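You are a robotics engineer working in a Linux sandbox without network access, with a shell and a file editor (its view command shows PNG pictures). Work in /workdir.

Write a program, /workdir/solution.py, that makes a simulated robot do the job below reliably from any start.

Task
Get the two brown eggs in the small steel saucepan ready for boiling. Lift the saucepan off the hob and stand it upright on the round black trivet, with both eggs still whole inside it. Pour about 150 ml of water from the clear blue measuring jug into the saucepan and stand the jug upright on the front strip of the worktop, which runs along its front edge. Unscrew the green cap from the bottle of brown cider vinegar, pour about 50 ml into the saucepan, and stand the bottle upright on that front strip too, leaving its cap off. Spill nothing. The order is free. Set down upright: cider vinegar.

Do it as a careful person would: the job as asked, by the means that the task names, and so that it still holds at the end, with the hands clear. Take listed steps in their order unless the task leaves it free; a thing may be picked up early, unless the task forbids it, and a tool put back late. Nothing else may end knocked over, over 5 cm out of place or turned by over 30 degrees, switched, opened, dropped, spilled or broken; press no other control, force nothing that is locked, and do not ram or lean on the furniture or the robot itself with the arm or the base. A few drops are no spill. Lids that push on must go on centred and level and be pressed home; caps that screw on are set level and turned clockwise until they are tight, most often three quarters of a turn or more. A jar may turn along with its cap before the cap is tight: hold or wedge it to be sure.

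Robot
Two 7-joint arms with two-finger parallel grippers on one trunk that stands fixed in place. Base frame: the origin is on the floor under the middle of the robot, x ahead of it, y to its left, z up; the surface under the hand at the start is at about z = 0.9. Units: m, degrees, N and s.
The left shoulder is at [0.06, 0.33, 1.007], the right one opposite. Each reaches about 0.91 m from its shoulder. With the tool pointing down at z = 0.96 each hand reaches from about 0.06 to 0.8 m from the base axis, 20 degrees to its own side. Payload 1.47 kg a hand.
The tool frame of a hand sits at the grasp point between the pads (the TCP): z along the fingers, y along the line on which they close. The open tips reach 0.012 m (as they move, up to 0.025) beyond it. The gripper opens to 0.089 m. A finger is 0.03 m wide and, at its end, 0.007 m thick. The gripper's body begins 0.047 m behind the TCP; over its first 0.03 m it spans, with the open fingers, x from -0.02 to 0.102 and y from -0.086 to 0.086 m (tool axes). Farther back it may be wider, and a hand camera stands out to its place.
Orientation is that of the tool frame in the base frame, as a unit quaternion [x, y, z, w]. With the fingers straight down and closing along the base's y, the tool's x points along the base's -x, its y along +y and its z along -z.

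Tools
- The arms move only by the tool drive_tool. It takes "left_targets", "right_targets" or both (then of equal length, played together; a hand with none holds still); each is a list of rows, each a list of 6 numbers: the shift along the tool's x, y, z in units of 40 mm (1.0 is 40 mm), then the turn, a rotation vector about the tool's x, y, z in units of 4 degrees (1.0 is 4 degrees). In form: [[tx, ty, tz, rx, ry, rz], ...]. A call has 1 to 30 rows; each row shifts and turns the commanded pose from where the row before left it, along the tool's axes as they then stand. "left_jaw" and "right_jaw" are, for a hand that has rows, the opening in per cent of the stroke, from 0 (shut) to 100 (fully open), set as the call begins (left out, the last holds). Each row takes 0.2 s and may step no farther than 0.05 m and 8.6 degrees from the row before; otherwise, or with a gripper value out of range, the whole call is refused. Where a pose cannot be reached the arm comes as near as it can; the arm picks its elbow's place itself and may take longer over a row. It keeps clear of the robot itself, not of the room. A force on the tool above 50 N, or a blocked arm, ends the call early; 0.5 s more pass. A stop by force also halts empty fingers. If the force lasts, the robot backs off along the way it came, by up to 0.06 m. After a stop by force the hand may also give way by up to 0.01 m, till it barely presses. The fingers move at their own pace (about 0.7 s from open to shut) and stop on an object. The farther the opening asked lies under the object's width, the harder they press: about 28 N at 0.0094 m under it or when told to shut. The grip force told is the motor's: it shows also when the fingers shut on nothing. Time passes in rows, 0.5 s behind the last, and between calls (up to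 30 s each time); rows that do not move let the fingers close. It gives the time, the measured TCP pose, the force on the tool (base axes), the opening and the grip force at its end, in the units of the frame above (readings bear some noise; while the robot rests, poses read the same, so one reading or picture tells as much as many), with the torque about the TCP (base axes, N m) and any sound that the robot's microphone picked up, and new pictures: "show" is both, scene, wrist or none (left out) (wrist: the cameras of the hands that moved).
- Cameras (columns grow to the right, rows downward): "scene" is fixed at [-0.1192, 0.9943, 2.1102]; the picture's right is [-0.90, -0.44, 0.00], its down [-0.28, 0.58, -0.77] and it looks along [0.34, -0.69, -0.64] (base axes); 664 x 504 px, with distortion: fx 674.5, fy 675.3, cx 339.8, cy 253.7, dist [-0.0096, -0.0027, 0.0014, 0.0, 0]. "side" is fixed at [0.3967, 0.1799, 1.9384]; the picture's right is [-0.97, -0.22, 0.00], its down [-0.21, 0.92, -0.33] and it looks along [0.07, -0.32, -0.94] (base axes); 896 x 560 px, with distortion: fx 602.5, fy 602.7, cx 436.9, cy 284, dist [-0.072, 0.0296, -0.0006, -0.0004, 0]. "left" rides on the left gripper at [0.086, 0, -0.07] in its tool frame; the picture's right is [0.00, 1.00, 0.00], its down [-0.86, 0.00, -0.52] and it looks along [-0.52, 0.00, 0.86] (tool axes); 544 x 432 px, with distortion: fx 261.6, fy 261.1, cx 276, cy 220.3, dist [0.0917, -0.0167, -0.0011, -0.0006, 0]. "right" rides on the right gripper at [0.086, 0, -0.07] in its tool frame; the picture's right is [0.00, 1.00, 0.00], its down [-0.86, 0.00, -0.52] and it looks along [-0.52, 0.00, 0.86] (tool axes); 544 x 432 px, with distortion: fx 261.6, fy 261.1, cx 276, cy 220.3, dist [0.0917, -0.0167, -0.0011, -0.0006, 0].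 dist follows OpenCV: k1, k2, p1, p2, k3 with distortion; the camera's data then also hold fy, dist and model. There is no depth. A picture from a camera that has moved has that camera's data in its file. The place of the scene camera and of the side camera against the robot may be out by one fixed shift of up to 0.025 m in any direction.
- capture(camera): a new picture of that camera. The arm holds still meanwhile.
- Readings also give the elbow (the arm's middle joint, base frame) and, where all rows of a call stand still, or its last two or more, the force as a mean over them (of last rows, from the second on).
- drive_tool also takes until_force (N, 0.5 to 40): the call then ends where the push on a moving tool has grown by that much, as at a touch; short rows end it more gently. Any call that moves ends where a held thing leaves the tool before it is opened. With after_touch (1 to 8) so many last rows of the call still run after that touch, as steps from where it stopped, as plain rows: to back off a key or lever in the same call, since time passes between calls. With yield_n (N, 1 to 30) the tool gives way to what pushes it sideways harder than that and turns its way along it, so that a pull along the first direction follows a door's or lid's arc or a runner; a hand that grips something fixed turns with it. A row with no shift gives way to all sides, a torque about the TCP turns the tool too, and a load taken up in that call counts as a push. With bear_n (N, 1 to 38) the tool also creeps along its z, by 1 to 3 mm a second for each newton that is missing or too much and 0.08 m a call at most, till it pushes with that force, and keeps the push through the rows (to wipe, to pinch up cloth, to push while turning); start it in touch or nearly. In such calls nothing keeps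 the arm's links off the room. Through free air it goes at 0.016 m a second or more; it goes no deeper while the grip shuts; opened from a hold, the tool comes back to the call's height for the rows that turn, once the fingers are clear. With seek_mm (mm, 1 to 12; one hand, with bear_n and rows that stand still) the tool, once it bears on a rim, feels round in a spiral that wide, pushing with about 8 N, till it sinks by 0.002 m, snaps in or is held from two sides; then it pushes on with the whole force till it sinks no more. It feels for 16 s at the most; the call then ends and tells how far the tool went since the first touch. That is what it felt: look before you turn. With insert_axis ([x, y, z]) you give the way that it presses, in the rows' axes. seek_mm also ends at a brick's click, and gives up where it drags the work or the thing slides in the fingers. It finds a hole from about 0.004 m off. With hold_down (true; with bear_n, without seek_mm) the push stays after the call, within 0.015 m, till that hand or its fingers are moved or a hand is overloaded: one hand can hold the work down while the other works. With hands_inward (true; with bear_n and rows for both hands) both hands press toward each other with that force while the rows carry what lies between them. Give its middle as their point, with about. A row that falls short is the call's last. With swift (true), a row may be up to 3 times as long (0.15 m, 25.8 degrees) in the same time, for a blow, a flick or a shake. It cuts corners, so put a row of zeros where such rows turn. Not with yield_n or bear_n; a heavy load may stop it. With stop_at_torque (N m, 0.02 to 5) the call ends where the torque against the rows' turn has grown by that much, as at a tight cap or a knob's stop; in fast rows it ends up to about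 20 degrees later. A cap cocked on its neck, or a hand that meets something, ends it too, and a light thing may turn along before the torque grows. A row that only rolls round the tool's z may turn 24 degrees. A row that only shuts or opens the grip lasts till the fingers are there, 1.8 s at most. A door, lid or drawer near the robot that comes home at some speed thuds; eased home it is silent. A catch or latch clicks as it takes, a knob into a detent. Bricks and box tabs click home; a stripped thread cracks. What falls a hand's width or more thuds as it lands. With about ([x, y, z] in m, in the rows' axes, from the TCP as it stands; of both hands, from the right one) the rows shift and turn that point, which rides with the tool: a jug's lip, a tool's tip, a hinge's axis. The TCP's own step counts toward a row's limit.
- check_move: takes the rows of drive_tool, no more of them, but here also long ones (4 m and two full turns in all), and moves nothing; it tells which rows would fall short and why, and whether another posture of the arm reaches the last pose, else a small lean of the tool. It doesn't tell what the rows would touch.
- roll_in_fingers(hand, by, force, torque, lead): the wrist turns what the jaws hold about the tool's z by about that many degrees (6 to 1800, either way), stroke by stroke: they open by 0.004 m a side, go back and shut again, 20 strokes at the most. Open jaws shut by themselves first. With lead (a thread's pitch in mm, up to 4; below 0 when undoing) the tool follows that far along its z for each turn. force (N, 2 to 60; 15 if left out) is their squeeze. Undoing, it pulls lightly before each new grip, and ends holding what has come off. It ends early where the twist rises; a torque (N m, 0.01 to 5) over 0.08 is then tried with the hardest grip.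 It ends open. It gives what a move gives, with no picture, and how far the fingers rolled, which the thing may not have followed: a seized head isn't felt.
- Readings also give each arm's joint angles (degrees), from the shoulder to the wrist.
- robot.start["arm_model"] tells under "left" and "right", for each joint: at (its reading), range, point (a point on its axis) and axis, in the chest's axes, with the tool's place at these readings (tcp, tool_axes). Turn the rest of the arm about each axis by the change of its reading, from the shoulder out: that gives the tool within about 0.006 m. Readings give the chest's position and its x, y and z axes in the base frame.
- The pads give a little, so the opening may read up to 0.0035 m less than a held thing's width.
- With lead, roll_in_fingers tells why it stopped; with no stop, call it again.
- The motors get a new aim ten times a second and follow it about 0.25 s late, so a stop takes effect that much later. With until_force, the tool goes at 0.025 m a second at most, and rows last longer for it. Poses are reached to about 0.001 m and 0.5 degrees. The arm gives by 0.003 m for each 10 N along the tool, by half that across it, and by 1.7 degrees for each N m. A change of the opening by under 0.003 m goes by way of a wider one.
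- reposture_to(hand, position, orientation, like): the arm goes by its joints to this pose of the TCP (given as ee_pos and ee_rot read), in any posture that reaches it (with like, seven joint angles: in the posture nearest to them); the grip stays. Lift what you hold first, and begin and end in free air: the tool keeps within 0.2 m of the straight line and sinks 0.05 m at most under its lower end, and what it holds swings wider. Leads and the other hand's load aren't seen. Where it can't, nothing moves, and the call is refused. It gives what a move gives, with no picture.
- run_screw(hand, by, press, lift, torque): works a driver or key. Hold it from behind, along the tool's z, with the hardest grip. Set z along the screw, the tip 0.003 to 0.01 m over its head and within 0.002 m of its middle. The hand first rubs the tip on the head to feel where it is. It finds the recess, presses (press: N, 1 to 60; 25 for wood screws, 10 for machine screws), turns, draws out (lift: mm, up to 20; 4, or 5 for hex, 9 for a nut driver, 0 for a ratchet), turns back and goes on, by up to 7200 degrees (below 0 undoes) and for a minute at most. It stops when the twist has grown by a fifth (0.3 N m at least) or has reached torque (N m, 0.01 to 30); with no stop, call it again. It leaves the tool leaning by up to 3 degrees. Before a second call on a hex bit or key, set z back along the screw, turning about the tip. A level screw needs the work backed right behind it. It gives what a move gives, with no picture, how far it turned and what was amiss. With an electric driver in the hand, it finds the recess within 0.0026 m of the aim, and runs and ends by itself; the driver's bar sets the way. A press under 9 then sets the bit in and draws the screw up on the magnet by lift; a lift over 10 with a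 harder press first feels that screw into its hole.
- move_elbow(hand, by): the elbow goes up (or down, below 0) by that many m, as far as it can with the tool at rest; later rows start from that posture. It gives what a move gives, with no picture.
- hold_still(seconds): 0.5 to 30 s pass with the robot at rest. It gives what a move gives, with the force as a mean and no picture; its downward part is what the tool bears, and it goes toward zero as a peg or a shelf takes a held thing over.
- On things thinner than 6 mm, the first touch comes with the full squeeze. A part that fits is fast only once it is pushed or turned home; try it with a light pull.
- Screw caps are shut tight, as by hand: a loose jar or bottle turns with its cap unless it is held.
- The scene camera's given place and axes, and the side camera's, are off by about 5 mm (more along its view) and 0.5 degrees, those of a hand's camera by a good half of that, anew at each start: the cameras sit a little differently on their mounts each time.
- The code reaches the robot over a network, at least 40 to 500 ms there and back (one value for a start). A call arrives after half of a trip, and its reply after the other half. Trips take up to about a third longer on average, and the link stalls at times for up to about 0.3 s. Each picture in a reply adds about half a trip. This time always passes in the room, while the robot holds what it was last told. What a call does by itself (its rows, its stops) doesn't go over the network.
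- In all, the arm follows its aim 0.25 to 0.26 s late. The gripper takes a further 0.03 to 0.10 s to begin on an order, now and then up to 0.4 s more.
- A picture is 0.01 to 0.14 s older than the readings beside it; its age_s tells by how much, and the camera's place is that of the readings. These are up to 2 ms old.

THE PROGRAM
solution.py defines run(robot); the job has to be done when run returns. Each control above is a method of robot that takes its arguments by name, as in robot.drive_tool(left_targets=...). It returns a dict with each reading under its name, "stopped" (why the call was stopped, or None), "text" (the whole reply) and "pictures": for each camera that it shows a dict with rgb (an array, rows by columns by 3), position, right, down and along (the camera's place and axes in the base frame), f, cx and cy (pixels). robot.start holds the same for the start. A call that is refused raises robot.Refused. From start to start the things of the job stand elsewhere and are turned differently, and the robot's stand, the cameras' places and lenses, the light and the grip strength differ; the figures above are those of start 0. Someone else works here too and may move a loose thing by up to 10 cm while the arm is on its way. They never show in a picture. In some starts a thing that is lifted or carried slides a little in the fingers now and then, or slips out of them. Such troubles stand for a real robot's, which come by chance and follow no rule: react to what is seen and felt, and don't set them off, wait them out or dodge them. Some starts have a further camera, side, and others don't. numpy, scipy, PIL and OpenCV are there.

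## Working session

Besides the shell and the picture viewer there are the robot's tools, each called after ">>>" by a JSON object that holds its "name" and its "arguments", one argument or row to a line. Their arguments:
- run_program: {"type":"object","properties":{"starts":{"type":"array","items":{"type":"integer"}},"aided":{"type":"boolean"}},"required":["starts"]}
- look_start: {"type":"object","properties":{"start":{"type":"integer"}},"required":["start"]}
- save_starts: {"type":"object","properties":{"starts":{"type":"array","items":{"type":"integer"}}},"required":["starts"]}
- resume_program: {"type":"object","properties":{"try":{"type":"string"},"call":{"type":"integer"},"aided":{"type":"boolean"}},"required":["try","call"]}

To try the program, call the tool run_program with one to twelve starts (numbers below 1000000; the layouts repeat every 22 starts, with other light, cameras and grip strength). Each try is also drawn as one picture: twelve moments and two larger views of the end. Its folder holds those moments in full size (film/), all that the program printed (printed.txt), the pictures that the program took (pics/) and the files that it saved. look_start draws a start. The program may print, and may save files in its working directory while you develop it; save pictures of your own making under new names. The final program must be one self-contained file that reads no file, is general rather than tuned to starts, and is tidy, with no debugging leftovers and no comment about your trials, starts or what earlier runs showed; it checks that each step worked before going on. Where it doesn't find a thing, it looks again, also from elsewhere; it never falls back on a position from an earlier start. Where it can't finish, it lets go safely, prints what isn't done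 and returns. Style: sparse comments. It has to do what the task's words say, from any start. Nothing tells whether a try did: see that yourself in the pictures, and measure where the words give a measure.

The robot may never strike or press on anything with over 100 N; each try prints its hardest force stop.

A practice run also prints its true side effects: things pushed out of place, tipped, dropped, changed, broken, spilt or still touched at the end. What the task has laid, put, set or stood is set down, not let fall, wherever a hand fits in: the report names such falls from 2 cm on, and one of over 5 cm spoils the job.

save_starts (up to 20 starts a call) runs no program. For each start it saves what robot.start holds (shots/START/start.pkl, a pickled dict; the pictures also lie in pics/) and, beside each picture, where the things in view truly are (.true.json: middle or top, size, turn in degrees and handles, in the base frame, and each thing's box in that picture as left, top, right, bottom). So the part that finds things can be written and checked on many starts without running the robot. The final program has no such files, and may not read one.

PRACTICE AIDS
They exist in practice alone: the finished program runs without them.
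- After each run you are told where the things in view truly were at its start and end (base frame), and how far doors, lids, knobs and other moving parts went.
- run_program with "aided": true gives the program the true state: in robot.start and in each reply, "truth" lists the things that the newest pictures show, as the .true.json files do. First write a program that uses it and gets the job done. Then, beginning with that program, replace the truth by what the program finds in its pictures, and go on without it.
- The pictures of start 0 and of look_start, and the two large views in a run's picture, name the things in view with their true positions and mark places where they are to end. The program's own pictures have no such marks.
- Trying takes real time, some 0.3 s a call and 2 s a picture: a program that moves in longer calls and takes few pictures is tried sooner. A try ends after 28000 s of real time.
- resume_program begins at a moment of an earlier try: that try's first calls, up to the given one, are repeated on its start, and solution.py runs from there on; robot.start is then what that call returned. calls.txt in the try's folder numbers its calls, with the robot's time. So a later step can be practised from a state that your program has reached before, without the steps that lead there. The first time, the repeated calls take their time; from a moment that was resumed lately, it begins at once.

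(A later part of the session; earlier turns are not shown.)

```bash
cd /workdir; cat src/core.py
```

```text
"""Uncap the vinegar, stand the saucepan on the trivet, then add water and vinegar by weight."""
from collections import namedtuple
from itertools import product

import cv2
import numpy as np
from scipy.spatial.transform import Rotation

UP = np.array([0.0, 0.0, 1.0])
HANDS = ("right", "left")
OTHER = {"right": "left", "left": "right"}
SIDE = {"right": -1, "left": 1}
THINGS = ("trivet", "pan", "jug", "bottle", "cap")
HANDLED = ("pan", "jug")

# Heights in m. Depths are counted from the worktop's front edge.
WORKTOP = 0.9
TRIVET_TOP = WORKTOP + 0.018
HOB_TOP = WORKTOP + 0.05
STRIP_MIDDLE = 0.13
LEDGES = ((0.0, WORKTOP), (0.29, WORKTOP + 0.03), (0.345, HOB_TOP + 0.003), (0.72, 2.5))
OVERHANGS = ((0.31, 1.66), (0.46, 1.42))

TRIVET_RADIUS = 0.09
PAN_RADIUS, PAN_HEIGHT, PAN_LENGTH = 0.075, 0.078, 0.231
JUG_RADIUS, JUG_FOOT, JUG_HEIGHT, JUG_SPOUT = 0.06, 0.049, 0.145, 0.072
BOTTLE_PROFILE = ((0.0, 0.033), (0.14, 0.033), (0.2, 0.015), (0.233, 0.014))
BOTTLE_RADIUS, BOTTLE_HEIGHT = 0.033, 0.233
CAP_RADIUS, CAP_HEIGHT, CAP_TOP = 0.016, 0.018, 0.236


class Trouble(Exception):
    """A step did not go as planned."""


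# ---------------------------------------------------------------- geometry

def way(heading):
    a = np.radians(heading)
    return np.stack([np.cos(a), np.sin(a), np.zeros_like(a)], -1)


def bearing(v):
    return float(np.degrees(np.arctan2(v[1], v[0])))


def wrap(degrees):
    return (degrees + 180) % 360 - 180


def shift(x=0.0, y=0.0, z=0.0):
    pose = np.eye(4)
    pose[:3, 3] = x, y, z
    return pose


def turn(axis, degrees):
    c, s = np.cos(np.radians(degrees)), np.sin(np.radians(degrees))
    i, j = {"x": (1, 2), "y": (2, 0), "z": (0, 1)}[axis]
    pose = np.eye(4)
    pose[i, i], pose[i, j], pose[j, i], pose[j, j] = c, -s, s, c
    return pose


def standing(xy, z, yaw=0.0):
    return shift(xy[0], xy[1], z) @ turn("z", yaw)


def yaw_of(pose):
    return bearing(pose[:3, 0])


def pointing(heading, pitch):
    """Tool axes with the fingers along the heading, pitched down, and the camera uppermost."""
    return turn("z", heading) @ turn("y", 90 + pitch) @ turn("z", 180)


def raised(pose, by):
    return shift(z=by) @ pose


def carried(pose, points):
    return points @ np.swapaxes(pose[..., :3, :3], -1, -2) + pose[..., None, :3, 3]


def rotation_vectors(matrices):
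    m = matrices
    v = np.stack([m[..., 2, 1] - m[..., 1, 2], m[..., 0, 2] - m[..., 2, 0], m[..., 1, 0] - m[..., 0, 1]], -1) / 2
    sine = np.linalg.norm(v, axis=-1, keepdims=True)
    cosine = (np.trace(m, axis1=-2, axis2=-1)[..., None] - 1) / 2
    return v * np.arctan2(sine, cosine) / np.maximum(sine, 1e-12)


def difference(a, b):
    """Shift and rotation vector, in base axes, that take the poses a to b."""
    return b[..., :3, 3] - a[..., :3, 3], rotation_vectors(b[..., :3, :3] @ np.swapaxes(a[..., :3, :3], -1, -2))


def apart(a, b):
    move, spin = difference(a, b)
    return np.linalg.norm(move, axis=-1), np.degrees(np.linalg.norm(spin, axis=-1))


def distance(a, b):
    return float(np.hypot(*(a[:2, 3] - b[:2, 3])))


def between(a, b, part):
    move, spin = difference(a, b)
    pose = a.copy()
    pose[..., :3, 3] += move * part
    pose[..., :3, :3] = Rotation.from_rotvec(spin * part).as_matrix() @ a[..., :3, :3]
    return pose


def ring(radius, z, count=16):
    return way(np.arange(count) * 360 / count) * radius + UP * z


def lathe(profile, levels):
    heights, radii = np.transpose(profile)
    return np.vstack([ring(np.interp(z, heights, radii), z) for z in np.linspace(0, heights[-1], levels)])


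def pan_handle(reach):
    """Points on the middle line of the saucepan's handle, which lies along the pan's x."""
    reach = np.asarray(reach, float)
    return np.stack([reach, 0 * reach, 0.06 + 0.15 * (reach - 0.078)], -1)


# ---------------------------------------------------------------- the arms and the room

# Spheres (x, y, z, radius) in the tool frame; the last two are the fingers.
HAND_SPHERES = np.array([
    [0, 0, -0.247, 0.055], [0, 0, -0.19, 0.048], [0, 0, -0.14, 0.048], [0.012, 0, -0.09, 0.046],
    [0.086, 0, -0.07, 0.024], [0, 0.055, -0.064, 0.028], [0, -0.055, -0.064, 0.028],
    [0, 0.035, -0.012, 0.024], [0, -0.035, -0.012, 0.024]])
ARM_RADII = np.r_[0.07, 0.065, 0.075, 0.06, 0.06, 0.07, 0.068, HAND_SPHERES[:, 3]]
FIRST_WRIST_SPHERE = 5
PARTNER_RADII = ARM_RADII + np.r_[[0.06] * 7, [0] * len(HAND_SPHERES)]
LOAD_SPHERES = {"pan": [[0, 0, 0.04, 0.085], [0.14, 0, 0.07, 0.02], [0.21, 0, 0.08, 0.02]],
                "jug": [[0, 0, 0.04, 0.062], [0, 0, 0.11, 0.07], [0.08, 0, 0.08, 0.04]],
                "bottle": [[0, 0, 0.025, 0.042], [0, 0, 0.11, 0.04], [0, 0, 0.2, 0.035]],
                "cap": [[0, 0, 0, 0.016]] * 3}
POSTURE_SEEDS = np.array([[a, -25, b, 110, c, d, 0] for a, b in ((-20, 30), (20, 0), (60, -35), (95, -75))
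                          for c, d in ((0, 85), (0, -35), (90, 60), (-90, 60))], float)


class Arm:
    """Kinematics of one arm, for many postures at once."""

    def __init__(self, model, start):
        chest, axes = np.array(start["chest position"]), np.array(start["chest axes"])
        self.at = np.array(model["at"])
        self.low, self.high = np.transpose(model["range"])
        self.points = chest + np.array(model["point"]) @ axes
        self.axes = np.array(model["axis"]) @ axes
        self.axes /= np.linalg.norm(self.axes, axis=1, keepdims=True)
        self.skews = np.cross(np.eye(3)[None], self.axes[:, None])
        self.tool = shift(*(chest + np.array(model["tcp"]) @ axes))
        self.tool[:3, :3] = (np.array(model["tool_axes"]) @ axes).T
        self.shoulder = self.points[0]

    def forward(self, q):
        angles = np.radians(q - self.at)[..., None, None]
        pose = np.tile(np.eye(4), (len(q), 1, 1))
        rotation, offset = pose[:, :3, :3], pose[:, :3, 3]
        points, axes = [], []
        for i, skew in enumerate(self.skews):
            points.append(rotation @ self.points[i] + offset)
            axes.append(rotation @ self.axes[i])
            rotation = rotation @ (np.eye(3) + np.sin(angles[:, i]) * skew + (1 - np.cos(angles[:, i])) * (skew @ skew))
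            offset = points[-1] - rotation @ self.points[i]
        pose[:, :3, :3], pose[:, :3, 3] = rotation, offset
        return pose @ self.tool, np.stack(points, 1), np.stack(axes, 1)

    def solve(self, goals, q, rounds):
        """Least joint motion toward the goals, as the controller makes it; also gives what is left."""
        for remaining in range(rounds, -1, -1):
            tool, points, axes = self.forward(q)
            move, spin = difference(tool, goals)
            error = np.hstack([move, 0.3 * spin])
            if not remaining:
                return q, np.linalg.norm(error, axis=1)
            jacobian = np.concatenate([np.cross(axes, tool[:, None, :3, 3] - points), 0.3 * axes], 2)
            normal = np.swapaxes(jacobian, 1, 2) @ jacobian + 1e-4 * np.eye(6)
            step = (jacobian @ np.linalg.solve(normal, error[..., None]))[..., 0]
            q = q + np.degrees(step * np.minimum(1, 0.5 / (np.abs(step).max(1, keepdims=True) + 1e-9)))

    def spheres(self, q):
        tool, points, axes = self.forward(q)
        shoulder, elbow, wrist = points[:, 1], points[:, 3], points[:, 4]
        back = axes[:, 4] * np.sign(np.sum(axes[:, 4] * (elbow - wrist), 1, keepdims=True))
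        links = [shoulder, (shoulder + points[:, 2]) / 2, elbow, wrist + 0.26 * back, wrist + 0.17 * back,
                 wrist + 0.08 * back, wrist]
        return np.concatenate([np.stack(links, 1), carried(tool, HAND_SPHERES[:, :3])], 1), tool


class Room:
    """What has been found so far: the worktop's edge and a pose for each thing, at its foot.

    The saucepan's and the jug's x axes point along their handles.
    """

    def __init__(self):
        self.edge = None
        self.things = {}
        self.capped = True

    def posts(self, skip=()):
        """The things as upright cylinders (x, y, radius, top)."""
        shapes = {
            "trivet": [(0, TRIVET_RADIUS, TRIVET_TOP - WORKTOP)],
            "pan": [(0, PAN_RADIUS, PAN_HEIGHT)] + [(r, 0.013, 0.092) for r in np.arange(0.085, 0.225, 0.015)],
            "jug": [(0, JUG_RADIUS, JUG_HEIGHT), (-0.047, 0.025, JUG_HEIGHT),
                    (0.07, 0.014, 0.138), (0.089, 0.014, 0.138)],
            "bottle": [(0, BOTTLE_RADIUS, 0.17), (0, 0.02, CAP_TOP)],
            "cap": [(0, CAP_RADIUS, CAP_HEIGHT)]}
        posts = [(*(pose[:2, 3] + x * pose[:2, 0]), radius, pose[2, 3] + top)
                 for name, pose in self.things.items() if name not in skip for x, radius, top in shapes[name]]
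        return np.array(posts or [(9.0, 9.0, 0.0, 0.0)])

    def gap_to_things(self, points, skip=()):
        posts = self.posts(skip)
        out = np.hypot(points[..., :1] - posts[:, 0], points[..., 1:2] - posts[:, 1]) - posts[:, 2]
        return np.hypot(np.maximum(out, 0), np.maximum(points[..., 2:] - posts[:, 3], 0)).min(-1)

    def gap_to_furniture(self, points):
        x, z = points[..., 0], points[..., 2]
        if self.edge is None:
            return np.hypot(np.maximum(0.2 - x, 0), np.maximum(z - WORKTOP - CAP_TOP, 0))
        gaps = [np.hypot(np.maximum(self.edge + d - x, 0), np.maximum(z - top, 0)) for d, top in LEDGES]
        gaps += [np.hypot(np.maximum(self.edge + d - x, 0), np.maximum(under - z, 0)) for d, under in OVERHANGS]
        return np.min(gaps, 0)

    def lift_needed(self, points, skip, margin):
        """How far each set of points must rise to pass over all that stands there."""
        posts = self.posts(skip)
        out = np.hypot(points[..., :1] - posts[:, 0], points[..., 1:2] - posts[:, 1]) - posts[:, 2]
        floor = (posts[:, 3] - 4 * np.maximum(out - 0.012, 0)).max(-1)
        for depth, top in LEDGES[:3]:
            floor = np.maximum(floor, top - 4 * np.maximum(self.edge + depth - 0.012 - points[..., 0], 0) * (depth > 0))
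        return (floor + margin - points[..., 2]).max(-1)


def gap_to_robot(points, shoulder):
    """Clearance from the camera mast, its head and the arm's own column."""
    x, y, z = np.moveaxis(points, -1, 0)
    mast = np.hypot(x + 0.13, y) - 0.05
    head = np.linalg.norm(np.maximum([x - 0.06, np.abs(y) - 0.13, 1.52 - z], 0), axis=0)
    column = np.hypot(np.hypot(x - shoulder[0], y - shoulder[1]), np.maximum(z - shoulder[2], 0)) - 0.085
    column[..., :FIRST_WRIST_SPHERE] = 1.0
    return np.minimum(np.minimum(mast, head), column)


def gap_between(centres, others, radii):
    return (np.linalg.norm(centres[..., None, :] - others[..., None, :, :], axis=-1) - radii).min(-1)


# An option for the planner: key poses of the tool, a cost of its own, and the grip and aim behind it.
Option = namedtuple("Option", "route cost grip aim", defaults=(0, None, None))
Plan = namedtuple("Plan", "cost hand option posture")
LEAD_IN = np.linspace(0, 1, 17)[1:]
LEAST_MARGINS = np.array([0.004, 4, 4, -1])


class Planner:
    """Rehearses routes on the arm model and ranks them by clearance and by ease for the joints.

    Whim adds chance to the ranking, so that a plan that has failed is not simply repeated.
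    """

    def __init__(self, body, room):
        self.body, self.room = body, room
        self.whim, self.dice = 0, np.random.default_rng(0)

    def margins(self, hand, q, skip=(), load=None):
        """For each posture: the clearance, the joints' slack, the elbow's bend and its height."""
        arm, partner = self.body.arms[hand], self.body.spheres(OTHER[hand])
        spheres, tool = arm.spheres(q)
        to_furniture = self.room.gap_to_furniture(spheres)
        to_furniture[:, -2:] += 0.03
        gap = np.min([to_furniture, self.room.gap_to_things(spheres, skip),
                      gap_between(spheres, partner, PARTNER_RADII), gap_to_robot(spheres, arm.shoulder) + 0.01], 0)
        gap = (gap - ARM_RADII).min(1)
        if load is not None:
            centres, links = carried(tool, load[..., :3]), slice(FIRST_WRIST_SPHERE)
            to_arms = np.minimum(gap_between(centres, spheres[:, links], ARM_RADII[links] + 0.05),
                                 gap_between(centres, partner, ARM_RADII))
            gap = np.minimum(gap, (to_arms - load[..., 3]).min(1))
        slack = np.minimum(q - arm.low, arm.high - q).min(1)
        return np.stack([gap, slack, q[:, 3] - 24, spheres[:, 2, 2] - 0.98], 1)

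    def excuse(self, hand, skip=()):
        """What the arm lacks of its margins already; it is let off so much while it leaves."""
        return np.maximum(2 * LEAST_MARGINS - self.margins(hand, self.body.joints(hand)[None], skip), 0)

    def strain(self, hand, q, excuse, skip=(), load=None):
        margins = self.margins(hand, q, skip, load) + excuse
        twist = (q[:, 2] / 90) ** 4 + np.maximum(np.abs(q[:, 2]) - 100, 0) / 5
        strain = np.exp(-margins / (0.015, 10, 12, 0.05)) @ (6, 6, 4, 4) + twist
        return np.where(np.all(margins > LEAST_MARGINS, 1), strain, np.inf)

    def lead_ins(self, hand, poses):
        """Ways to each pose that follow the tool's path under a plain turning of the joints.

        Gives for each way the pose's index, the posture that it aims at, the one it ends in, and its cost.
        """
        arm, now = self.body.arms[hand], self.body.joints(hand)
        unique, inverse = np.unique(poses.round(5), axis=0, return_inverse=True)
        seeds = np.vstack([now, POSTURE_SEEDS])
        goals = np.repeat(unique, len(seeds), 0)
        aims, left = arm.solve(goals, np.tile(seeds, (len(unique), 1)), 25)
        aims, q = wrap(aims), np.tile(now, (len(goals), 1))
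        cost, jerk = np.where(left < 0.001, 0.0, np.inf), np.zeros(len(goals))
        low, high = np.sort([goals[:, 2, 3], np.full(len(goals), self.body.pose(hand)[2, 3])], 0)
        excuse = self.excuse(hand)
        for part in LEAD_IN:
            alive = np.isfinite(cost)
            guide = arm.forward(now + (aims[alive] - now) * part)[0]
            moved, left = arm.solve(guide, q[alive], 3)
            height = guide[:, 2, 3]
            strain = self.strain(hand, moved, excuse * (part < 0.5)) + 10 * np.maximum(height - high[alive] - 0.1, 0)
            strain[(left >= 0.002) | (height <= low[alive] - 0.04)] = np.inf
            cost[alive] = np.maximum(cost[alive], strain)
            jerk[alive] = np.maximum(jerk[alive], np.abs(moved - q[alive]).max(1))
            q[alive] = moved
        cost += (jerk / 18) ** 2
        cheapest = np.argsort(cost.reshape(len(unique), -1))[inverse.ravel(), :6]
        slots = (inverse.reshape(-1, 1) * len(seeds) + cheapest).ravel()
        return np.repeat(np.arange(len(poses)), 6), aims[slots], q[slots], cost[slots]

    def rank(self, hand, options, skip=(), lead_in=True):
        """A list with the best plan, if any. Without a lead-in, the tool goes straight to the route's first pose."""
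        if not options:
            return []
        arm = self.body.arms[hand]
        routes = np.array([option.route if lead_in else [self.body.pose(hand), *option.route] for option in options])
        loads = np.array([load_spheres(option.grip) for option in options]) if options[0].grip else None
        if lead_in:
            index, aims, q, extra = self.lead_ins(hand, routes[:, 0])
        else:
            index, extra = np.arange(len(options)), np.zeros(len(options))
            aims = q = np.tile(self.body.joints(hand), (len(options), 1))
        worst, jerk = np.zeros(len(q)), np.zeros(len(q))
        excuse = self.excuse(hand, skip) * (not lead_in)
        for leg in range(routes.shape[1] - 1):
            length, angle = apart(routes[:, leg], routes[:, leg + 1])
            steps = int(np.ceil(max(length.max() / 0.04, angle.max() / 10, 1)))
            span = np.maximum(np.maximum(length / 0.04, angle / 10) / steps, 0.25)
            for step in range(1, steps + 1):
                alive = np.isfinite(worst + extra)
                index, q, aims, worst, jerk, extra = (a[alive] for a in (index, q, aims, worst, jerk, extra))
                if not len(index):
                    return []
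                before = q
                q, left = arm.solve(between(routes[:, leg], routes[:, leg + 1], step / steps)[index], q, 3)
                strain = self.strain(hand, q, excuse * (leg < 3), skip, None if loads is None else loads[index])
                worst = np.maximum(worst, np.where(left < 0.002, strain, np.inf))
                jerk = np.maximum(jerk, np.abs(q - before).max(1) / span[index])
        own = [option.cost for option in options] + min(self.whim, 3) * self.dice.uniform(0, 0.6, len(options))
        costs = worst + 0.7 * extra + (jerk / 25) ** 2 + own[index]
        best = costs.argmin()
        return [Plan(costs[best], hand, options[index[best]], aims[best])] if np.isfinite(costs[best]) else []


def load_spheres(grip):
    spheres = np.array(LOAD_SPHERES[grip.name], float)
    spheres[:, :3] = carried(np.linalg.inv(grip.tool), spheres[:, :3])
    return spheres


# ---------------------------------------------------------------- motion

class Body:
    """The robot's controls, in terms of tool poses."""

    def __init__(self, robot):
        self.robot, self.reading = robot, robot.start
        self.arms = {hand: Arm(robot.start["arm_model"][hand], robot.start) for hand in HANDS}

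    def pose(self, hand):
        pose = shift(*self.reading[hand + "_ee_pos"])
        pose[:3, :3] = Rotation.from_quat(self.reading[hand + "_ee_rot"]).as_matrix()
        return pose

    def joints(self, hand):
        return np.array(self.reading[hand + "_joint angles"], float)

    def spheres(self, hand):
        return self.arms[hand].spheres(self.joints(hand)[None])[0][0]

    def width(self, hand):
        return self.reading[hand + "_grip_width"]

    def call(self, control, **arguments):
        try:
            self.reading = getattr(self.robot, control)(**arguments)
        except self.robot.Refused as refusal:
            # The arm may have moved before the call ended.
            self.reading = self.robot.hold_still(seconds=0.5)
            raise Trouble(f"{control}: {refusal}") from refusal
        return self.reading

    def rest(self, seconds):
        """Gives the reading, or None if the rest was cut short."""
        try:
            return self.call("hold_still", seconds=seconds)
        except Trouble as trouble:
            print(trouble)
            return None

    def picture(self, camera):
        return self.robot.capture(camera=camera)["pictures"][camera]

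    def weigh(self, hand, seconds):
        reading = self.rest(seconds) or self.call("hold_still", seconds=seconds)
        return -reading[hand + "_mean force"][2]

    def jaw(self, hand, opening, **options):
        self.call("drive_tool", **{hand + "_targets": [[0.0] * 6], hand + "_jaw": opening}, **options)
        return self.width(hand)

    def follow(self, hand, route, step=0.04, swing=7.5, gentle=False, jaw=None, **options):
        """Goes through the poses at no more than step m and swing degrees a row; tells why it stopped early."""
        keys = np.array([self.pose(hand), *route])
        length, angle = apart(keys[:-1], keys[1:])
        marks = np.r_[0, np.cumsum(np.maximum(np.maximum(length / step, angle / swing), 1e-6))]
        ramp = min(4, marks[-1]) if gentle else 0
        count = max(int(np.ceil(marks[-1] + ramp)), 1)
        beats = np.arange(count) + 0.5
        pace = np.minimum(np.minimum(beats, count - beats) / max(ramp, 0.5), 1)
        poses = []
        for mark in np.cumsum(pace) / pace.sum() * marks[-1]:
            leg = min(np.searchsorted(marks, mark) - 1, len(route) - 1)
            poses.append(between(keys[leg], keys[leg + 1], (mark - marks[leg]) / (marks[leg + 1] - marks[leg])))
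        if jaw is not None:
            options[hand + "_jaw"] = jaw
        last = keys[0]
        for begin in range(0, count, 30):
            rows = []
            for pose in poses[begin:begin + 30]:
                move, spin = difference(last, pose)
                rows.append(np.r_[move @ last[:3, :3] / 0.04, np.degrees(spin @ last[:3, :3]) / 4].tolist())
                last = pose
            stopped = self.call("drive_tool", **{hand + "_targets": rows}, **options)["stopped"]
            if stopped:
                return stopped
            off, twist = apart(self.pose(hand), last)
            if off > 0.012 or twist > 4:
                return "the arm fell short"
        return None

    def go(self, hand, *route, **options):
        stopped = self.follow(hand, route, **options)
        if stopped:
            raise Trouble(f"{hand} hand: {stopped}")

    def go_exactly(self, hand, pose, **options):
        self.go(hand, pose, **options)
        off, twist = apart(self.pose(hand), pose)
        if off > 0.0015 or twist > 0.7:
            self.go(hand, pose)

    def enter(self, plans):
        """Takes the tool to the first pose of the best plan, and returns that plan."""
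        if not plans:
            raise Trouble("no clear way for the arm")
        plan = plans[0]
        now = self.joints(plan.hand)
        self.go(plan.hand, *self.arms[plan.hand].forward(now + np.outer(LEAD_IN, plan.posture - now))[0])
        return plan
```

```bash
cd /workdir; cat src/job.py
```

```text
# ---------------------------------------------------------------- holds and paths

OUTLINES = {
    "pan": np.vstack([ring(PAN_RADIUS, 0, 24), pan_handle(np.linspace(0.09, PAN_LENGTH, 8)) - 0.008 * UP]),
    "jug": np.vstack([lathe(((0, JUG_FOOT), (JUG_HEIGHT, JUG_RADIUS)), 9),
                      [[-JUG_SPOUT, 0, JUG_HEIGHT], [-0.064, 0, 0.125], [0.1, 0, 0.025], [0.075, 0, 0.02]]]),
    "bottle": lathe(BOTTLE_PROFILE, 14),
    "cap": ring(CAP_RADIUS, 0)}

# A hold on a thing whose frame is turned by yaw: the tool's pose in that frame, the opening to come
# with (per cent), the width once shut, and the way out as shifts in that frame.
Grip = namedtuple("Grip", "name yaw tool jaw width exit")

# A vessel pours along its -x. The lip stands back from the pan's middle, first upright and then tipped.
# Up to dry_tilt nothing flows; beyond it well under flow ml for each degree.
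Vessel = namedtuple("Vessel", "liquid amount lip back most_turn dry_tilt last_tilt flow weighings")
VESSELS = {"jug": Vessel("water", 150, (-JUG_SPOUT, 0, JUG_HEIGHT), (0.11, 0.025), 160, 54, 82, 18, 1),
           "bottle": Vessel("vinegar", 50, (-0.012, 0, BOTTLE_HEIGHT), (0.13, 0.02), 95, 75, 92, 45, 2)}
NEWTON_PER_ML = 0.00981
LEAST_WEIGHT = 1.2
CARRY_MARGIN = 0.03
AWKWARD = 5.5


def pan_grip():
    """The handle's tail bears on the gripper's body, which keeps the pan level."""
    return Grip("pan", 0, shift(*pan_handle(0.11)) @ pointing(180, 47.5), 50, 0.026, [0.045 * UP, 0.1 * UP])


def jug_top_grip(side):
    """From above, with one finger inside the wall and one outside the handle."""
    tool = shift(0.078, 0, 0.108) @ turn("y", 4.7) @ pointing(90 * side, 90)
    return Grip("jug", 0, tool, 80, 0.05, [-0.07 * tool[:3, 2], -0.13 * tool[:3, 2] - (0.03, 0, 0)])


def jug_side_grip(side):
    """From the side, with one finger through the handle."""
    back = -0.07 * way(90 * side)
    return Grip("jug", 0, shift(0.095, 0, 0.08) @ pointing(90 * side, 10), 36, 0.01, [back, back + 0.14 * UP])


def bottle_grip(heading, side):
    back = -0.09 * way(90 * side)
    return Grip("bottle", heading - 90 * side, shift(z=0.09) @ pointing(90 * side, 10), 100, 0.064,
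                [back, back + 0.15 * UP])


def cap_grip(heading):
    return Grip("cap", heading, shift(z=CAP_HEIGHT + 0.005) @ pointing(0, 90), 55, 0.031, [0.03 * UP, 0.07 * UP])


def way_out(grip, foot):
    """The tool's poses from its hold on a thing that stands at foot to the pose from which it looks."""
    return [foot @ shift(*step) @ grip.tool for step in [0 * UP, *grip.exit]]


def low_path(room, name, start, end, keys=7):
    """Poses that take an upright thing from over start to over end, as low as is safe."""
    line = np.array([between(start, end, part) for part in np.linspace(0, 1, 4 * keys - 3)])
    lift = room.lift_needed(carried(line, OUTLINES[name]), (name,), CARRY_MARGIN)
    return [raised(line[i], lift[max(i - 3, 0):i + 4].max()) for i in range(0, len(line), 4)]


def tipped(room, grip, heading, tilt):
    """The pose of a held vessel that is tipped toward the pan along the heading."""
    vessel = VESSELS[grip.name]
    lip = room.things["pan"][:3, 3] - way(heading) * np.interp(tilt, (10, vessel.dry_tilt - 5), vessel.back)
    pose = standing(lip, 0, heading + 180) @ turn("y", -tilt) @ shift(*np.negative(vessel.lip))
    hand = carried(pose @ grip.tool, HAND_SPHERES[:, :3]) - (HAND_SPHERES[:, 3:] + 0.008) * UP
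    points = np.vstack([carried(pose, OUTLINES[grip.name]), hand])
    return raised(pose, room.lift_needed(points, (grip.name,), np.interp(tilt, (20, 55), (CARRY_MARGIN, 0.018))))


def crowding(room, name, foot, skip=()):
    """A cost for standing a thing close to others; infinite where it would touch them."""
    gap = room.gap_to_things(carried(foot, OUTLINES[name]) * (1, 1, 0), (name, *skip)).min()
    return 4 * np.exp(-gap / 0.04) if gap > 0.02 else np.inf


def height_cost(path):
    return 15 * (max(pose[2, 3] for pose in path) - WORKTOP)


def best_first(*rankings):
    return sorted((plan for plans in rankings for plan in plans), key=lambda plan: plan.cost)


# ---------------------------------------------------------------- the job

Step = namedtuple("Step", "goal done do")


class Job:
    def __init__(self, robot):
        self.body, self.room = Body(robot), Room()
        self.planner = Planner(self.body, self.room)
        self.eyes = Eyes(self.body, self.room)
        self.holds, self.lifted_from = {}, {}
        self.full, self.poured = {}, set()
        self.dry_tilts = {name: vessel.dry_tilt for name, vessel in VESSELS.items()}
        self.surveyed = False

    def place_of(self, grip):
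        return self.room.things[grip.name] @ turn("z", grip.yaw)

    def in_hand(self, hand):
        return self.body.pose(hand) @ np.linalg.inv(self.holds[hand].tool)

    # ---- looking

    def enter_any(self, hand, routes):
        options = [Option(route, 0.2 * rank) for rank, route in enumerate(routes)]
        return self.body.enter(self.planner.rank(hand, options)).option.route

    def survey(self):
        """Finds everything afresh, from more places while something is missing."""
        views = []
        for x, y, z in ((0.41, 0.22, 1.29), (0.33, 0.4, 1.3), (0.45, 0.14, 1.33)):
            for hand in HANDS:
                places = [shift(x, (y + aside) * SIDE[hand], z) for aside in (0, 0.04, 0.08)]
                routes = [[at @ pointing(0, 59), shift(0.06) @ at @ pointing(0, 35)] for at in places]
                route = self.enter_any(hand, routes)
                views.append(self.eyes.take(hand))
                self.body.follow(hand, route[1:])
                views.append(self.eyes.take(hand))
            missing = self.eyes.find_all(views)
            if not missing:
                break
        else:
            raise Trouble("could not find " + ", ".join(missing))
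        self.surveyed = True
        for hand in HANDS:
            self.stand_by(hand)

    def stand_by(self, hand):
        """Puts a hand aside, high up, where its camera sees the trivet."""
        y = self.room.things["trivet"][1, 3]
        self.enter_any(hand, [[shift(x, y + aside * SIDE[hand], 1.27) @ turn("x", -22 * SIDE[hand]) @ pointing(0, 59)]
                              for aside in (0.38, 0.33, 0.45) for x in (0.38, 0.44)])
        self.body.call("move_elbow", hand=hand, by=0.2)

    def locate(self, name, view):
        if not self.eyes.find(name, view):
            raise Trouble(f"lost sight of the {name}")

    def has_moved(self, hand, name):
        """Finds a thing anew with the hand that looks straight at it."""
        before = self.room.things[name]
        self.locate(name, self.eyes.take(hand))
        off, twist = apart(before, self.room.things[name])
        return off > 0.015 or twist > 10

    def watch(self, holder, name):
        """Tells whether the idle hand sees that a thing has moved, and if so notes its new place."""
        self.room.things[self.holds[holder].name] = self.in_hand(holder)
        view = self.eyes.take(OTHER[holder])
        moved = self.eyes.sees_change(name, view, 0.02)
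        if moved:
            self.locate(name, view)
        return moved

    # ---- taking and setting down

    def take(self, name, make_plans):
        """Looks at a thing twice on the way to it, plans anew if it has moved, and closes the hand on it."""
        tolerance = 0.014
        for _ in range(5):
            plan = self.body.enter(make_plans())
            hand, grip = plan.hand, plan.option.grip
            if self.has_moved(hand, name):
                continue
            _, near, far = way_out(grip, self.place_of(grip))
            self.body.go(hand, near, jaw=grip.jaw)
            if tolerance > 0.02 or not self.eyes.sees_change(name, self.eyes.take(hand), tolerance):
                self.close_on(hand, grip, self.place_of(grip))
                if abs(self.body.jaw(hand, 0) - grip.width) > 0.005:
                    raise Trouble(f"missed the {name}")
                return plan
            tolerance += 0.004
            self.body.go(hand, far)
        raise Trouble(f"the {name} does not stay in place")

    def close_on(self, hand, grip, foot):
        grasp, near, _ = way_out(grip, foot)
        self.body.go_exactly(hand, near)
        self.holds[hand] = grip
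        self.body.go(hand, grasp, step=0.01, until_force=6)

    def lift(self, hand):
        name = self.holds[hand].name
        self.lifted_from[hand] = self.room.things[name]
        self.body.go(hand, raised(self.body.pose(hand), CARRY_MARGIN), step=0.006)
        if not self.bears_load(hand):
            del self.lifted_from[hand]
            raise Trouble(f"the {name} did not come up")

    def grasps(self, hand):
        return abs(self.body.width(hand) - self.holds[hand].width) < 0.008

    def bears_load(self, hand):
        return self.body.weigh(hand, 1) > LEAST_WEIGHT and self.grasps(hand)

    def carry(self, hand, end):
        grip = self.holds[hand]
        path = low_path(self.room, grip.name, self.in_hand(hand), end)
        self.body.go(hand, *[pose @ grip.tool for pose in path], step=0.025, swing=6, gentle=True)

    def lower(self, hand, height):
        """Lowers what the hand holds till it stands; tells how far above that height this was."""
        clearance = self.in_hand(hand)[2, 3] - height
        if clearance > CARRY_MARGIN + 0.015:
            self.body.go(hand, raised(self.body.pose(hand), CARRY_MARGIN + 0.005 - clearance), step=0.02, gentle=True)
        depth = self.in_hand(hand)[2, 3] - height + 0.025
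        self.body.follow(hand, [raised(self.body.pose(hand), -depth)], step=0.003, until_force=3.5)
        return self.in_hand(hand)[2, 3] - height

    def set_down(self, hand, foot):
        grip = self.holds[hand]
        above = self.lower(hand, foot[2, 3])
        if not -0.012 < above < CARRY_MARGIN + 0.008:
            raise Trouble(f"the {grip.name} did not come to stand where it should")
        rest = self.in_hand(hand)
        self.room.things[grip.name] = standing(rest[:2, 3], foot[2, 3], yaw_of(rest) * (grip.name in HANDLED))
        self.release(hand)

    def release(self, hand):
        foot, grip = self.in_hand(hand), self.holds.pop(hand)
        self.lifted_from.pop(hand, None)
        self.body.jaw(hand, grip.jaw)
        _, near, far = way_out(grip, foot)
        self.body.go(hand, near, step=0.015)
        self.body.go(hand, far)

    def strip_places(self, name, yaw, toward):
        """Free places on the front strip, each with a cost that favours this yaw and this y."""
        places = []
        for depth, y, spin in product((0, -0.035, 0.035), np.arange(-0.68, 0.69, 0.04), range(-120, 121, 40)):
            foot = standing((self.room.edge + STRIP_MIDDLE + depth, y), WORKTOP, yaw + spin)
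            cost = crowding(self.room, name, foot) + 15 * abs(depth) + 4 * abs(y - toward) + abs(spin) / 200
            places.append((cost, foot))
        return sorted((place for place in places if np.isfinite(place[0])), key=lambda place: place[0])

    def plans_to_stand(self, hand, places):
        grip, here, options = self.holds[hand], self.in_hand(hand), []
        for cost, foot in places:
            if apart(here, foot)[1] < 165:
                path = low_path(self.room, grip.name, here, foot)
                route = [pose @ grip.tool for pose in path] + way_out(grip, foot)
                options.append(Option(route, cost + height_cost(path), grip, foot))
        return self.planner.rank(hand, options, (grip.name,), lead_in=False)

    def stand_on_strip(self, hand, toward=None, places=None):
        grip, here = self.holds[hand], self.in_hand(hand)
        places = places or self.strip_places(grip.name, yaw_of(here), here[1, 3] if toward is None else toward)
        plans = []
        for begin in range(0, len(places), 120):
            if not plans or plans[0].cost > places[begin][0] + 3:
                plans = best_first(plans, self.plans_to_stand(hand, places[begin:begin + 120]))
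        if not plans:
            raise Trouble(f"no free place for the {grip.name}")
        self.carry(hand, plans[0].option.aim)
        self.set_down(hand, plans[0].option.aim)
        self.has_moved(hand, grip.name)
        self.stand_by(hand)

    def grips_for(self, name, hand):
        if name == "jug":
            return [grip(side) for grip in (jug_top_grip, jug_side_grip) for side in (1, -1)]
        outward = bearing(self.room.things[name][:3, 3] - self.body.arms[hand].shoulder)
        return [bottle_grip(outward + by, side) for by in range(-75, 76, 15) for side in (1, -1)]

    def plans_to_take(self, name, hand):
        options = [Option(way_out(grip, self.place_of(grip))[::-1], 0, grip) for grip in self.grips_for(name, hand)]
        return self.planner.rank(hand, options, (name,))

    def move_to_strip(self, name, places=None):
        plan = self.take(name, lambda: best_first(*(self.plans_to_take(name, hand) for hand in HANDS)))
        self.lift(plan.hand)
        self.stand_on_strip(plan.hand, places=places)

    def other_places(self, name):
        here, trivet = self.room.things[name][1, 3], self.room.things["trivet"][1, 3]
        asides, yaws = ([0.25], range(0, 360, 30)) if name in HANDLED else ((0.15, 0.2, 0.3, 0.4, -0.2, -0.3), [0])
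        return [standing((self.room.edge + STRIP_MIDDLE, trivet + np.sign(here - trivet) * aside), WORKTOP, yaw)
                for aside, yaw in product(asides, yaws)]

    def make_handy(self, names, make_plans):
        """Where one of these things stands awkwardly for the plans, stands it elsewhere on the strip first."""
        def cost_from(name, foot):
            here, self.room.things[name] = self.room.things[name], foot
            plans = make_plans()
            self.room.things[name] = here
            return plans[0].cost if plans else np.inf

        for name in names:
            as_it_is = cost_from(name, self.room.things[name])
            if as_it_is < AWKWARD:
                return
            places = [(cost_from(name, foot) + crowding(self.room, name, foot), foot)
                      for foot in self.other_places(name)]
            places = [(cost, foot @ turn("z", spin)) for cost, foot in places if cost < as_it_is - 1.5
                      for spin in ([0] if name in HANDLED else range(0, 360, 30))]
            if places:
                self.move_to_strip(name, sorted(places, key=lambda place: place[0]))

    # ---- the cap

    def cap_on_bottle(self):
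        return raised(self.room.things["bottle"], CAP_TOP - CAP_HEIGHT)

    def plans_to_unscrew(self, hand):
        """The hand looks down at the cap from two sides before it closes on it."""
        options = []
        for heading, spin in product(range(0, 360, 30), (100, -100)):
            first, second = (way_out(cap_grip(0), self.cap_on_bottle() @ turn("z", heading + by)) for by in (spin, 0))
            options.append(Option([first[2], second[2], second[0]], 0, cap_grip(heading)))
        return self.planner.rank(hand, options, ("bottle",))

    def plans_to_steady(self):
        return best_first(*(self.plans_to_take("bottle", hand) for hand in HANDS if self.plans_to_unscrew(OTHER[hand])))

    def uncap(self):
        self.make_handy(("bottle", "jug"), self.plans_to_steady)
        holder = self.take("bottle", self.plans_to_steady).hand
        opener = OTHER[holder]
        self.room.things["bottle"] = standing(self.in_hand(holder)[:2, 3], WORKTOP)

        route, _, grip, _ = self.body.enter(self.plans_to_unscrew(opener)).option
        first_view = self.eyes.take(opener)
        self.body.go(opener, route[1], jaw=grip.jaw)
        if not self.eyes.centre_on_cap([first_view, self.eyes.take(opener)]):
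            raise Trouble("could not see the cap")
        self.close_on(opener, grip, self.cap_on_bottle() @ turn("z", grip.yaw))
        self.unscrew(opener)
        self.body.go(opener, raised(self.body.pose(opener), 0.035), step=0.007, until_force=6)
        if not self.grasps(opener):
            raise Trouble("the cap did not come off")
        self.room.capped = False
        self.lifted_from[opener] = self.cap_on_bottle()
        self.release(holder)
        self.stand_by(holder)
        self.stand_on_strip(opener, self.room.things["bottle"][1, 3] + 0.16 * SIDE[opener])

    def unscrew(self, hand):
        for force in (40, 50, 60):
            reply = self.body.call("roll_in_fingers", hand=hand, by=-900, force=force, torque=2.5, lead=-3)
            if "come off" in reply["text"]:
                return
        raise Trouble("the cap does not unscrew")

    # ---- the saucepan

    def on_trivet(self, yaw):
        return standing(self.room.things["trivet"][:2, 3], TRIVET_TOP, yaw)

    def routes_to_trivet(self, start):
        grip, options = pan_grip(), []
        for spin in range(-90, 91, 15):
            foot = self.on_trivet(180 + spin)
            cost = crowding(self.room, "pan", foot, ("trivet",)) + abs(spin - 15) / 45
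            if np.isfinite(cost):
                path = low_path(self.room, "pan", start, foot)
                route = [pose @ grip.tool for pose in path] + way_out(grip, foot)
                options.append(Option(route, cost, grip, 180 + spin))
        return options

    def plans_for_pan(self):
        foot = self.room.things["pan"]
        options = [option._replace(route=way_out(pan_grip(), foot)[::-1] + option.route)
                   for option in self.routes_to_trivet(foot)]
        return best_first(*(self.planner.rank(hand, options, ("pan",)) for hand in HANDS))

    def move_pan(self):
        self.make_handy(("bottle", "jug"), self.plans_for_pan)
        plan = self.take("pan", self.plans_for_pan)
        hand, yaw = plan.hand, plan.option.aim
        self.lift(hand)
        self.watch(hand, "trivet")
        for _ in range(4):
            self.carry(hand, self.on_trivet(yaw))
            if not self.watch(hand, "trivet"):
                break
            plans = self.planner.rank(hand, self.routes_to_trivet(self.in_hand(hand)), ("pan",), lead_in=False)
            yaw = plans[0].option.aim if plans else yaw
        self.set_down(hand, self.on_trivet(yaw))
        self.has_moved(hand, "pan")
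        self.stand_by(hand)

    def pan_is_placed(self):
        return distance(self.room.things["pan"], self.room.things["trivet"]) < 0.03

    # ---- pouring

    def pour_route(self, grip, start, heading):
        tilts = np.linspace(0, VESSELS[grip.name].last_tilt, 6)
        poses = [tipped(self.room, grip, heading, tilt) for tilt in tilts]
        path = low_path(self.room, grip.name, start, poses[0])
        overhang = max(self.room.edge + 0.035 - poses[0][0, 3], 0)
        cost = height_cost(path + poses[:1]) + 2 * distance(start, poses[0]) + 20 * overhang
        return Option([pose @ grip.tool for pose in path + poses], cost, grip, heading)

    def plans_to_pour(self, name):
        rankings = []
        for hand in HANDS:
            options = []
            for grip, heading in product(self.grips_for(name, hand), range(0, 360, 15 if name == "jug" else 20)):
                foot = self.place_of(grip)
                if abs(wrap(heading + 180 - yaw_of(foot))) < VESSELS[name].most_turn:
                    option = self.pour_route(grip, foot, heading)
                    options.append(option._replace(route=way_out(grip, foot)[::-1] + option.route))
            rankings.append(self.planner.rank(hand, options, (name,)))
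        return best_first(*rankings)

    def pour(self, name):
        self.make_handy((name, *VESSELS.keys() - {name}), lambda: self.plans_to_pour(name))
        plan = self.take(name, lambda: self.plans_to_pour(name))
        hand, grip, heading = plan.hand, plan.option.grip, plan.option.aim
        home = self.room.things[name][1, 3]
        self.lift(hand)
        weight = self.weight(hand, 5)
        self.watch(hand, "pan")
        self.carry(hand, tipped(self.room, grip, heading, 0))
        if abs(self.weight(hand, 5) - weight) > 0.4:
            raise Trouble(f"the {name} has slid down in the fingers")
        if name not in self.full:
            self.full[name] = self.weight(hand, 30, VESSELS[name].weighings + 1)
        if self.watch(hand, "pan"):
            raise Trouble("the pan has moved")
        self.dose(hand, heading)
        self.stand_on_strip(hand, home)

    def dose(self, hand, heading):
        """Pours in ever shorter spells, and weighs the vessel after each, till enough has gone into the pan."""
        name = self.holds[hand].name
        vessel, tilt = VESSELS[name], self.dry_tilts[name]
        try:
            self.tip(hand, heading, tilt, 3)
            while (missing := self.still_to_pour(hand)) > 3:
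                if tilt > vessel.last_tilt:
                    raise Trouble(f"not enough {vessel.liquid} comes out")
                self.tip(hand, heading, tilt + min((missing + 5) / vessel.flow, 7), 0.8)
                tilt = self.tilt(hand)
                self.body.rest(min(missing / 4, 10))
                self.dry_tilts[name] = tilt - 3
                self.tip(hand, heading, self.dry_tilts[name], 0.8)
        finally:
            if self.grasps(hand):
                self.tip(hand, heading, 0, 4)
        if self.gone(hand, 15) < vessel.amount - 20:
            raise Trouble(f"too little {vessel.liquid} has gone into the pan")
        self.poured.add(name)
        print(f"Poured {vessel.amount - missing:.0f} ml of {vessel.liquid}.")

    def tilt(self, hand):
        return np.degrees(np.arccos(min(self.in_hand(hand)[2, 2], 1)))

    def tip(self, hand, heading, tilt, swing):
        grip, now = self.holds[hand], self.tilt(hand)
        tilts = np.linspace(now, tilt, int(abs(tilt - now) / 5) + 2)[1:]
        route = [tipped(self.room, grip, heading, tilt) @ grip.tool for tilt in tilts]
        self.body.go(hand, *route, step=0.02, swing=swing, gentle=True)

    def weight(self, hand, seconds, times=1):
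        weights = [self.body.weigh(hand, seconds) for _ in range(times)]
        if min(weights) < LEAST_WEIGHT or np.ptp(weights) > 0.2:
            raise Trouble(f"the {self.holds[hand].name} does not hang freely in the hand")
        return np.mean(weights)

    def gone(self, hand, seconds, times=1):
        """How many ml have left the held vessel."""
        name = self.holds[hand].name
        volume = (self.full[name] - self.weight(hand, seconds, times)) / NEWTON_PER_ML
        if volume < -40:
            raise Trouble(f"the {name} does not hang freely in the hand")
        return volume

    def still_to_pour(self, hand):
        """In ml. The less is missing, the longer the weighing."""
        vessel = VESSELS[self.holds[hand].name]
        for seconds, times, enough in ((4, 1, vessel.amount - 12), (15, 1, 20), (30, vessel.weighings, 0)):
            missing = vessel.amount - self.gone(hand, seconds, times)
            if missing > enough:
                break
        return missing

    def is_on_strip(self, name):
        return abs(self.room.things[name][0, 3] - self.room.edge - STRIP_MIDDLE) < 0.06

    # ---- all steps

    def steps(self):
        return [
            Step("unscrew the cap", lambda: not self.room.capped, self.uncap),
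            Step("stand the saucepan on the trivet", self.pan_is_placed, self.move_pan),
            Step("pour the water", lambda: "jug" in self.poured, lambda: self.pour("jug")),
            Step("stand the jug on the strip", lambda: self.is_on_strip("jug"), lambda: self.move_to_strip("jug")),
            Step("pour the vinegar", lambda: "bottle" in self.poured, lambda: self.pour("bottle")),
            Step("stand the bottle on the strip", lambda: self.is_on_strip("bottle"),
                 lambda: self.move_to_strip("bottle"))]

    def put_away(self, hand):
        """Stands a carried thing on the strip, or the saucepan where it stood before."""
        grip, weight = self.holds[hand], self.body.weigh(hand, 2)
        self.body.go(hand, raised(self.body.pose(hand), 0.015), step=0.006)
        if self.body.weigh(hand, 2) > weight + 0.5:
            # It had slid down in the fingers till it rested on something.
            self.holds[hand] = grip._replace(tool=raised(grip.tool, CARRY_MARGIN))
        if grip.name == "pan":
            self.carry(hand, self.lifted_from[hand])
            self.set_down(hand, self.lifted_from[hand])
        else:
            self.stand_on_strip(hand)

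    def free_hands(self):
        """Sets down whatever is still carried, lets go and backs away."""
        for hand in sorted(self.holds, key=lambda hand: hand in self.lifted_from):
            try:
                if hand in self.lifted_from and self.grasps(hand):
                    self.put_away(hand)
            except Trouble as trouble:
                print(trouble)
                if hand in self.holds and self.grasps(hand):
                    self.lower(hand, WORKTOP)
            if hand in self.holds:
                self.release(hand)

    def open_steps(self):
        return [step for step in self.steps() if not (self.surveyed and step.done())]

    def work(self):
        """Does the open steps; after trouble, and at the end, it looks at everything again. Tells what is left."""
        for _ in range(8):
            try:
                self.free_hands()
                self.survey()
                if not self.open_steps():
                    return []
                while steps := self.open_steps():
                    steps[0].do()
                    if not steps[0].done():
                        raise Trouble(f"failed to {steps[0].goal}")
            except (Trouble, self.body.robot.Refused) as trouble:
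                print("Trying again:", trouble)
                self.planner.whim += 1
        try:
            self.free_hands()
        except (Trouble, self.body.robot.Refused) as trouble:
            print(trouble)
        return [step.goal for step in self.open_steps()] or ["check the result"]


def run(robot):
    undone = Job(robot).work()
    print("Not done: " + "; ".join(undone) if undone else "The eggs are ready for boiling.")
```

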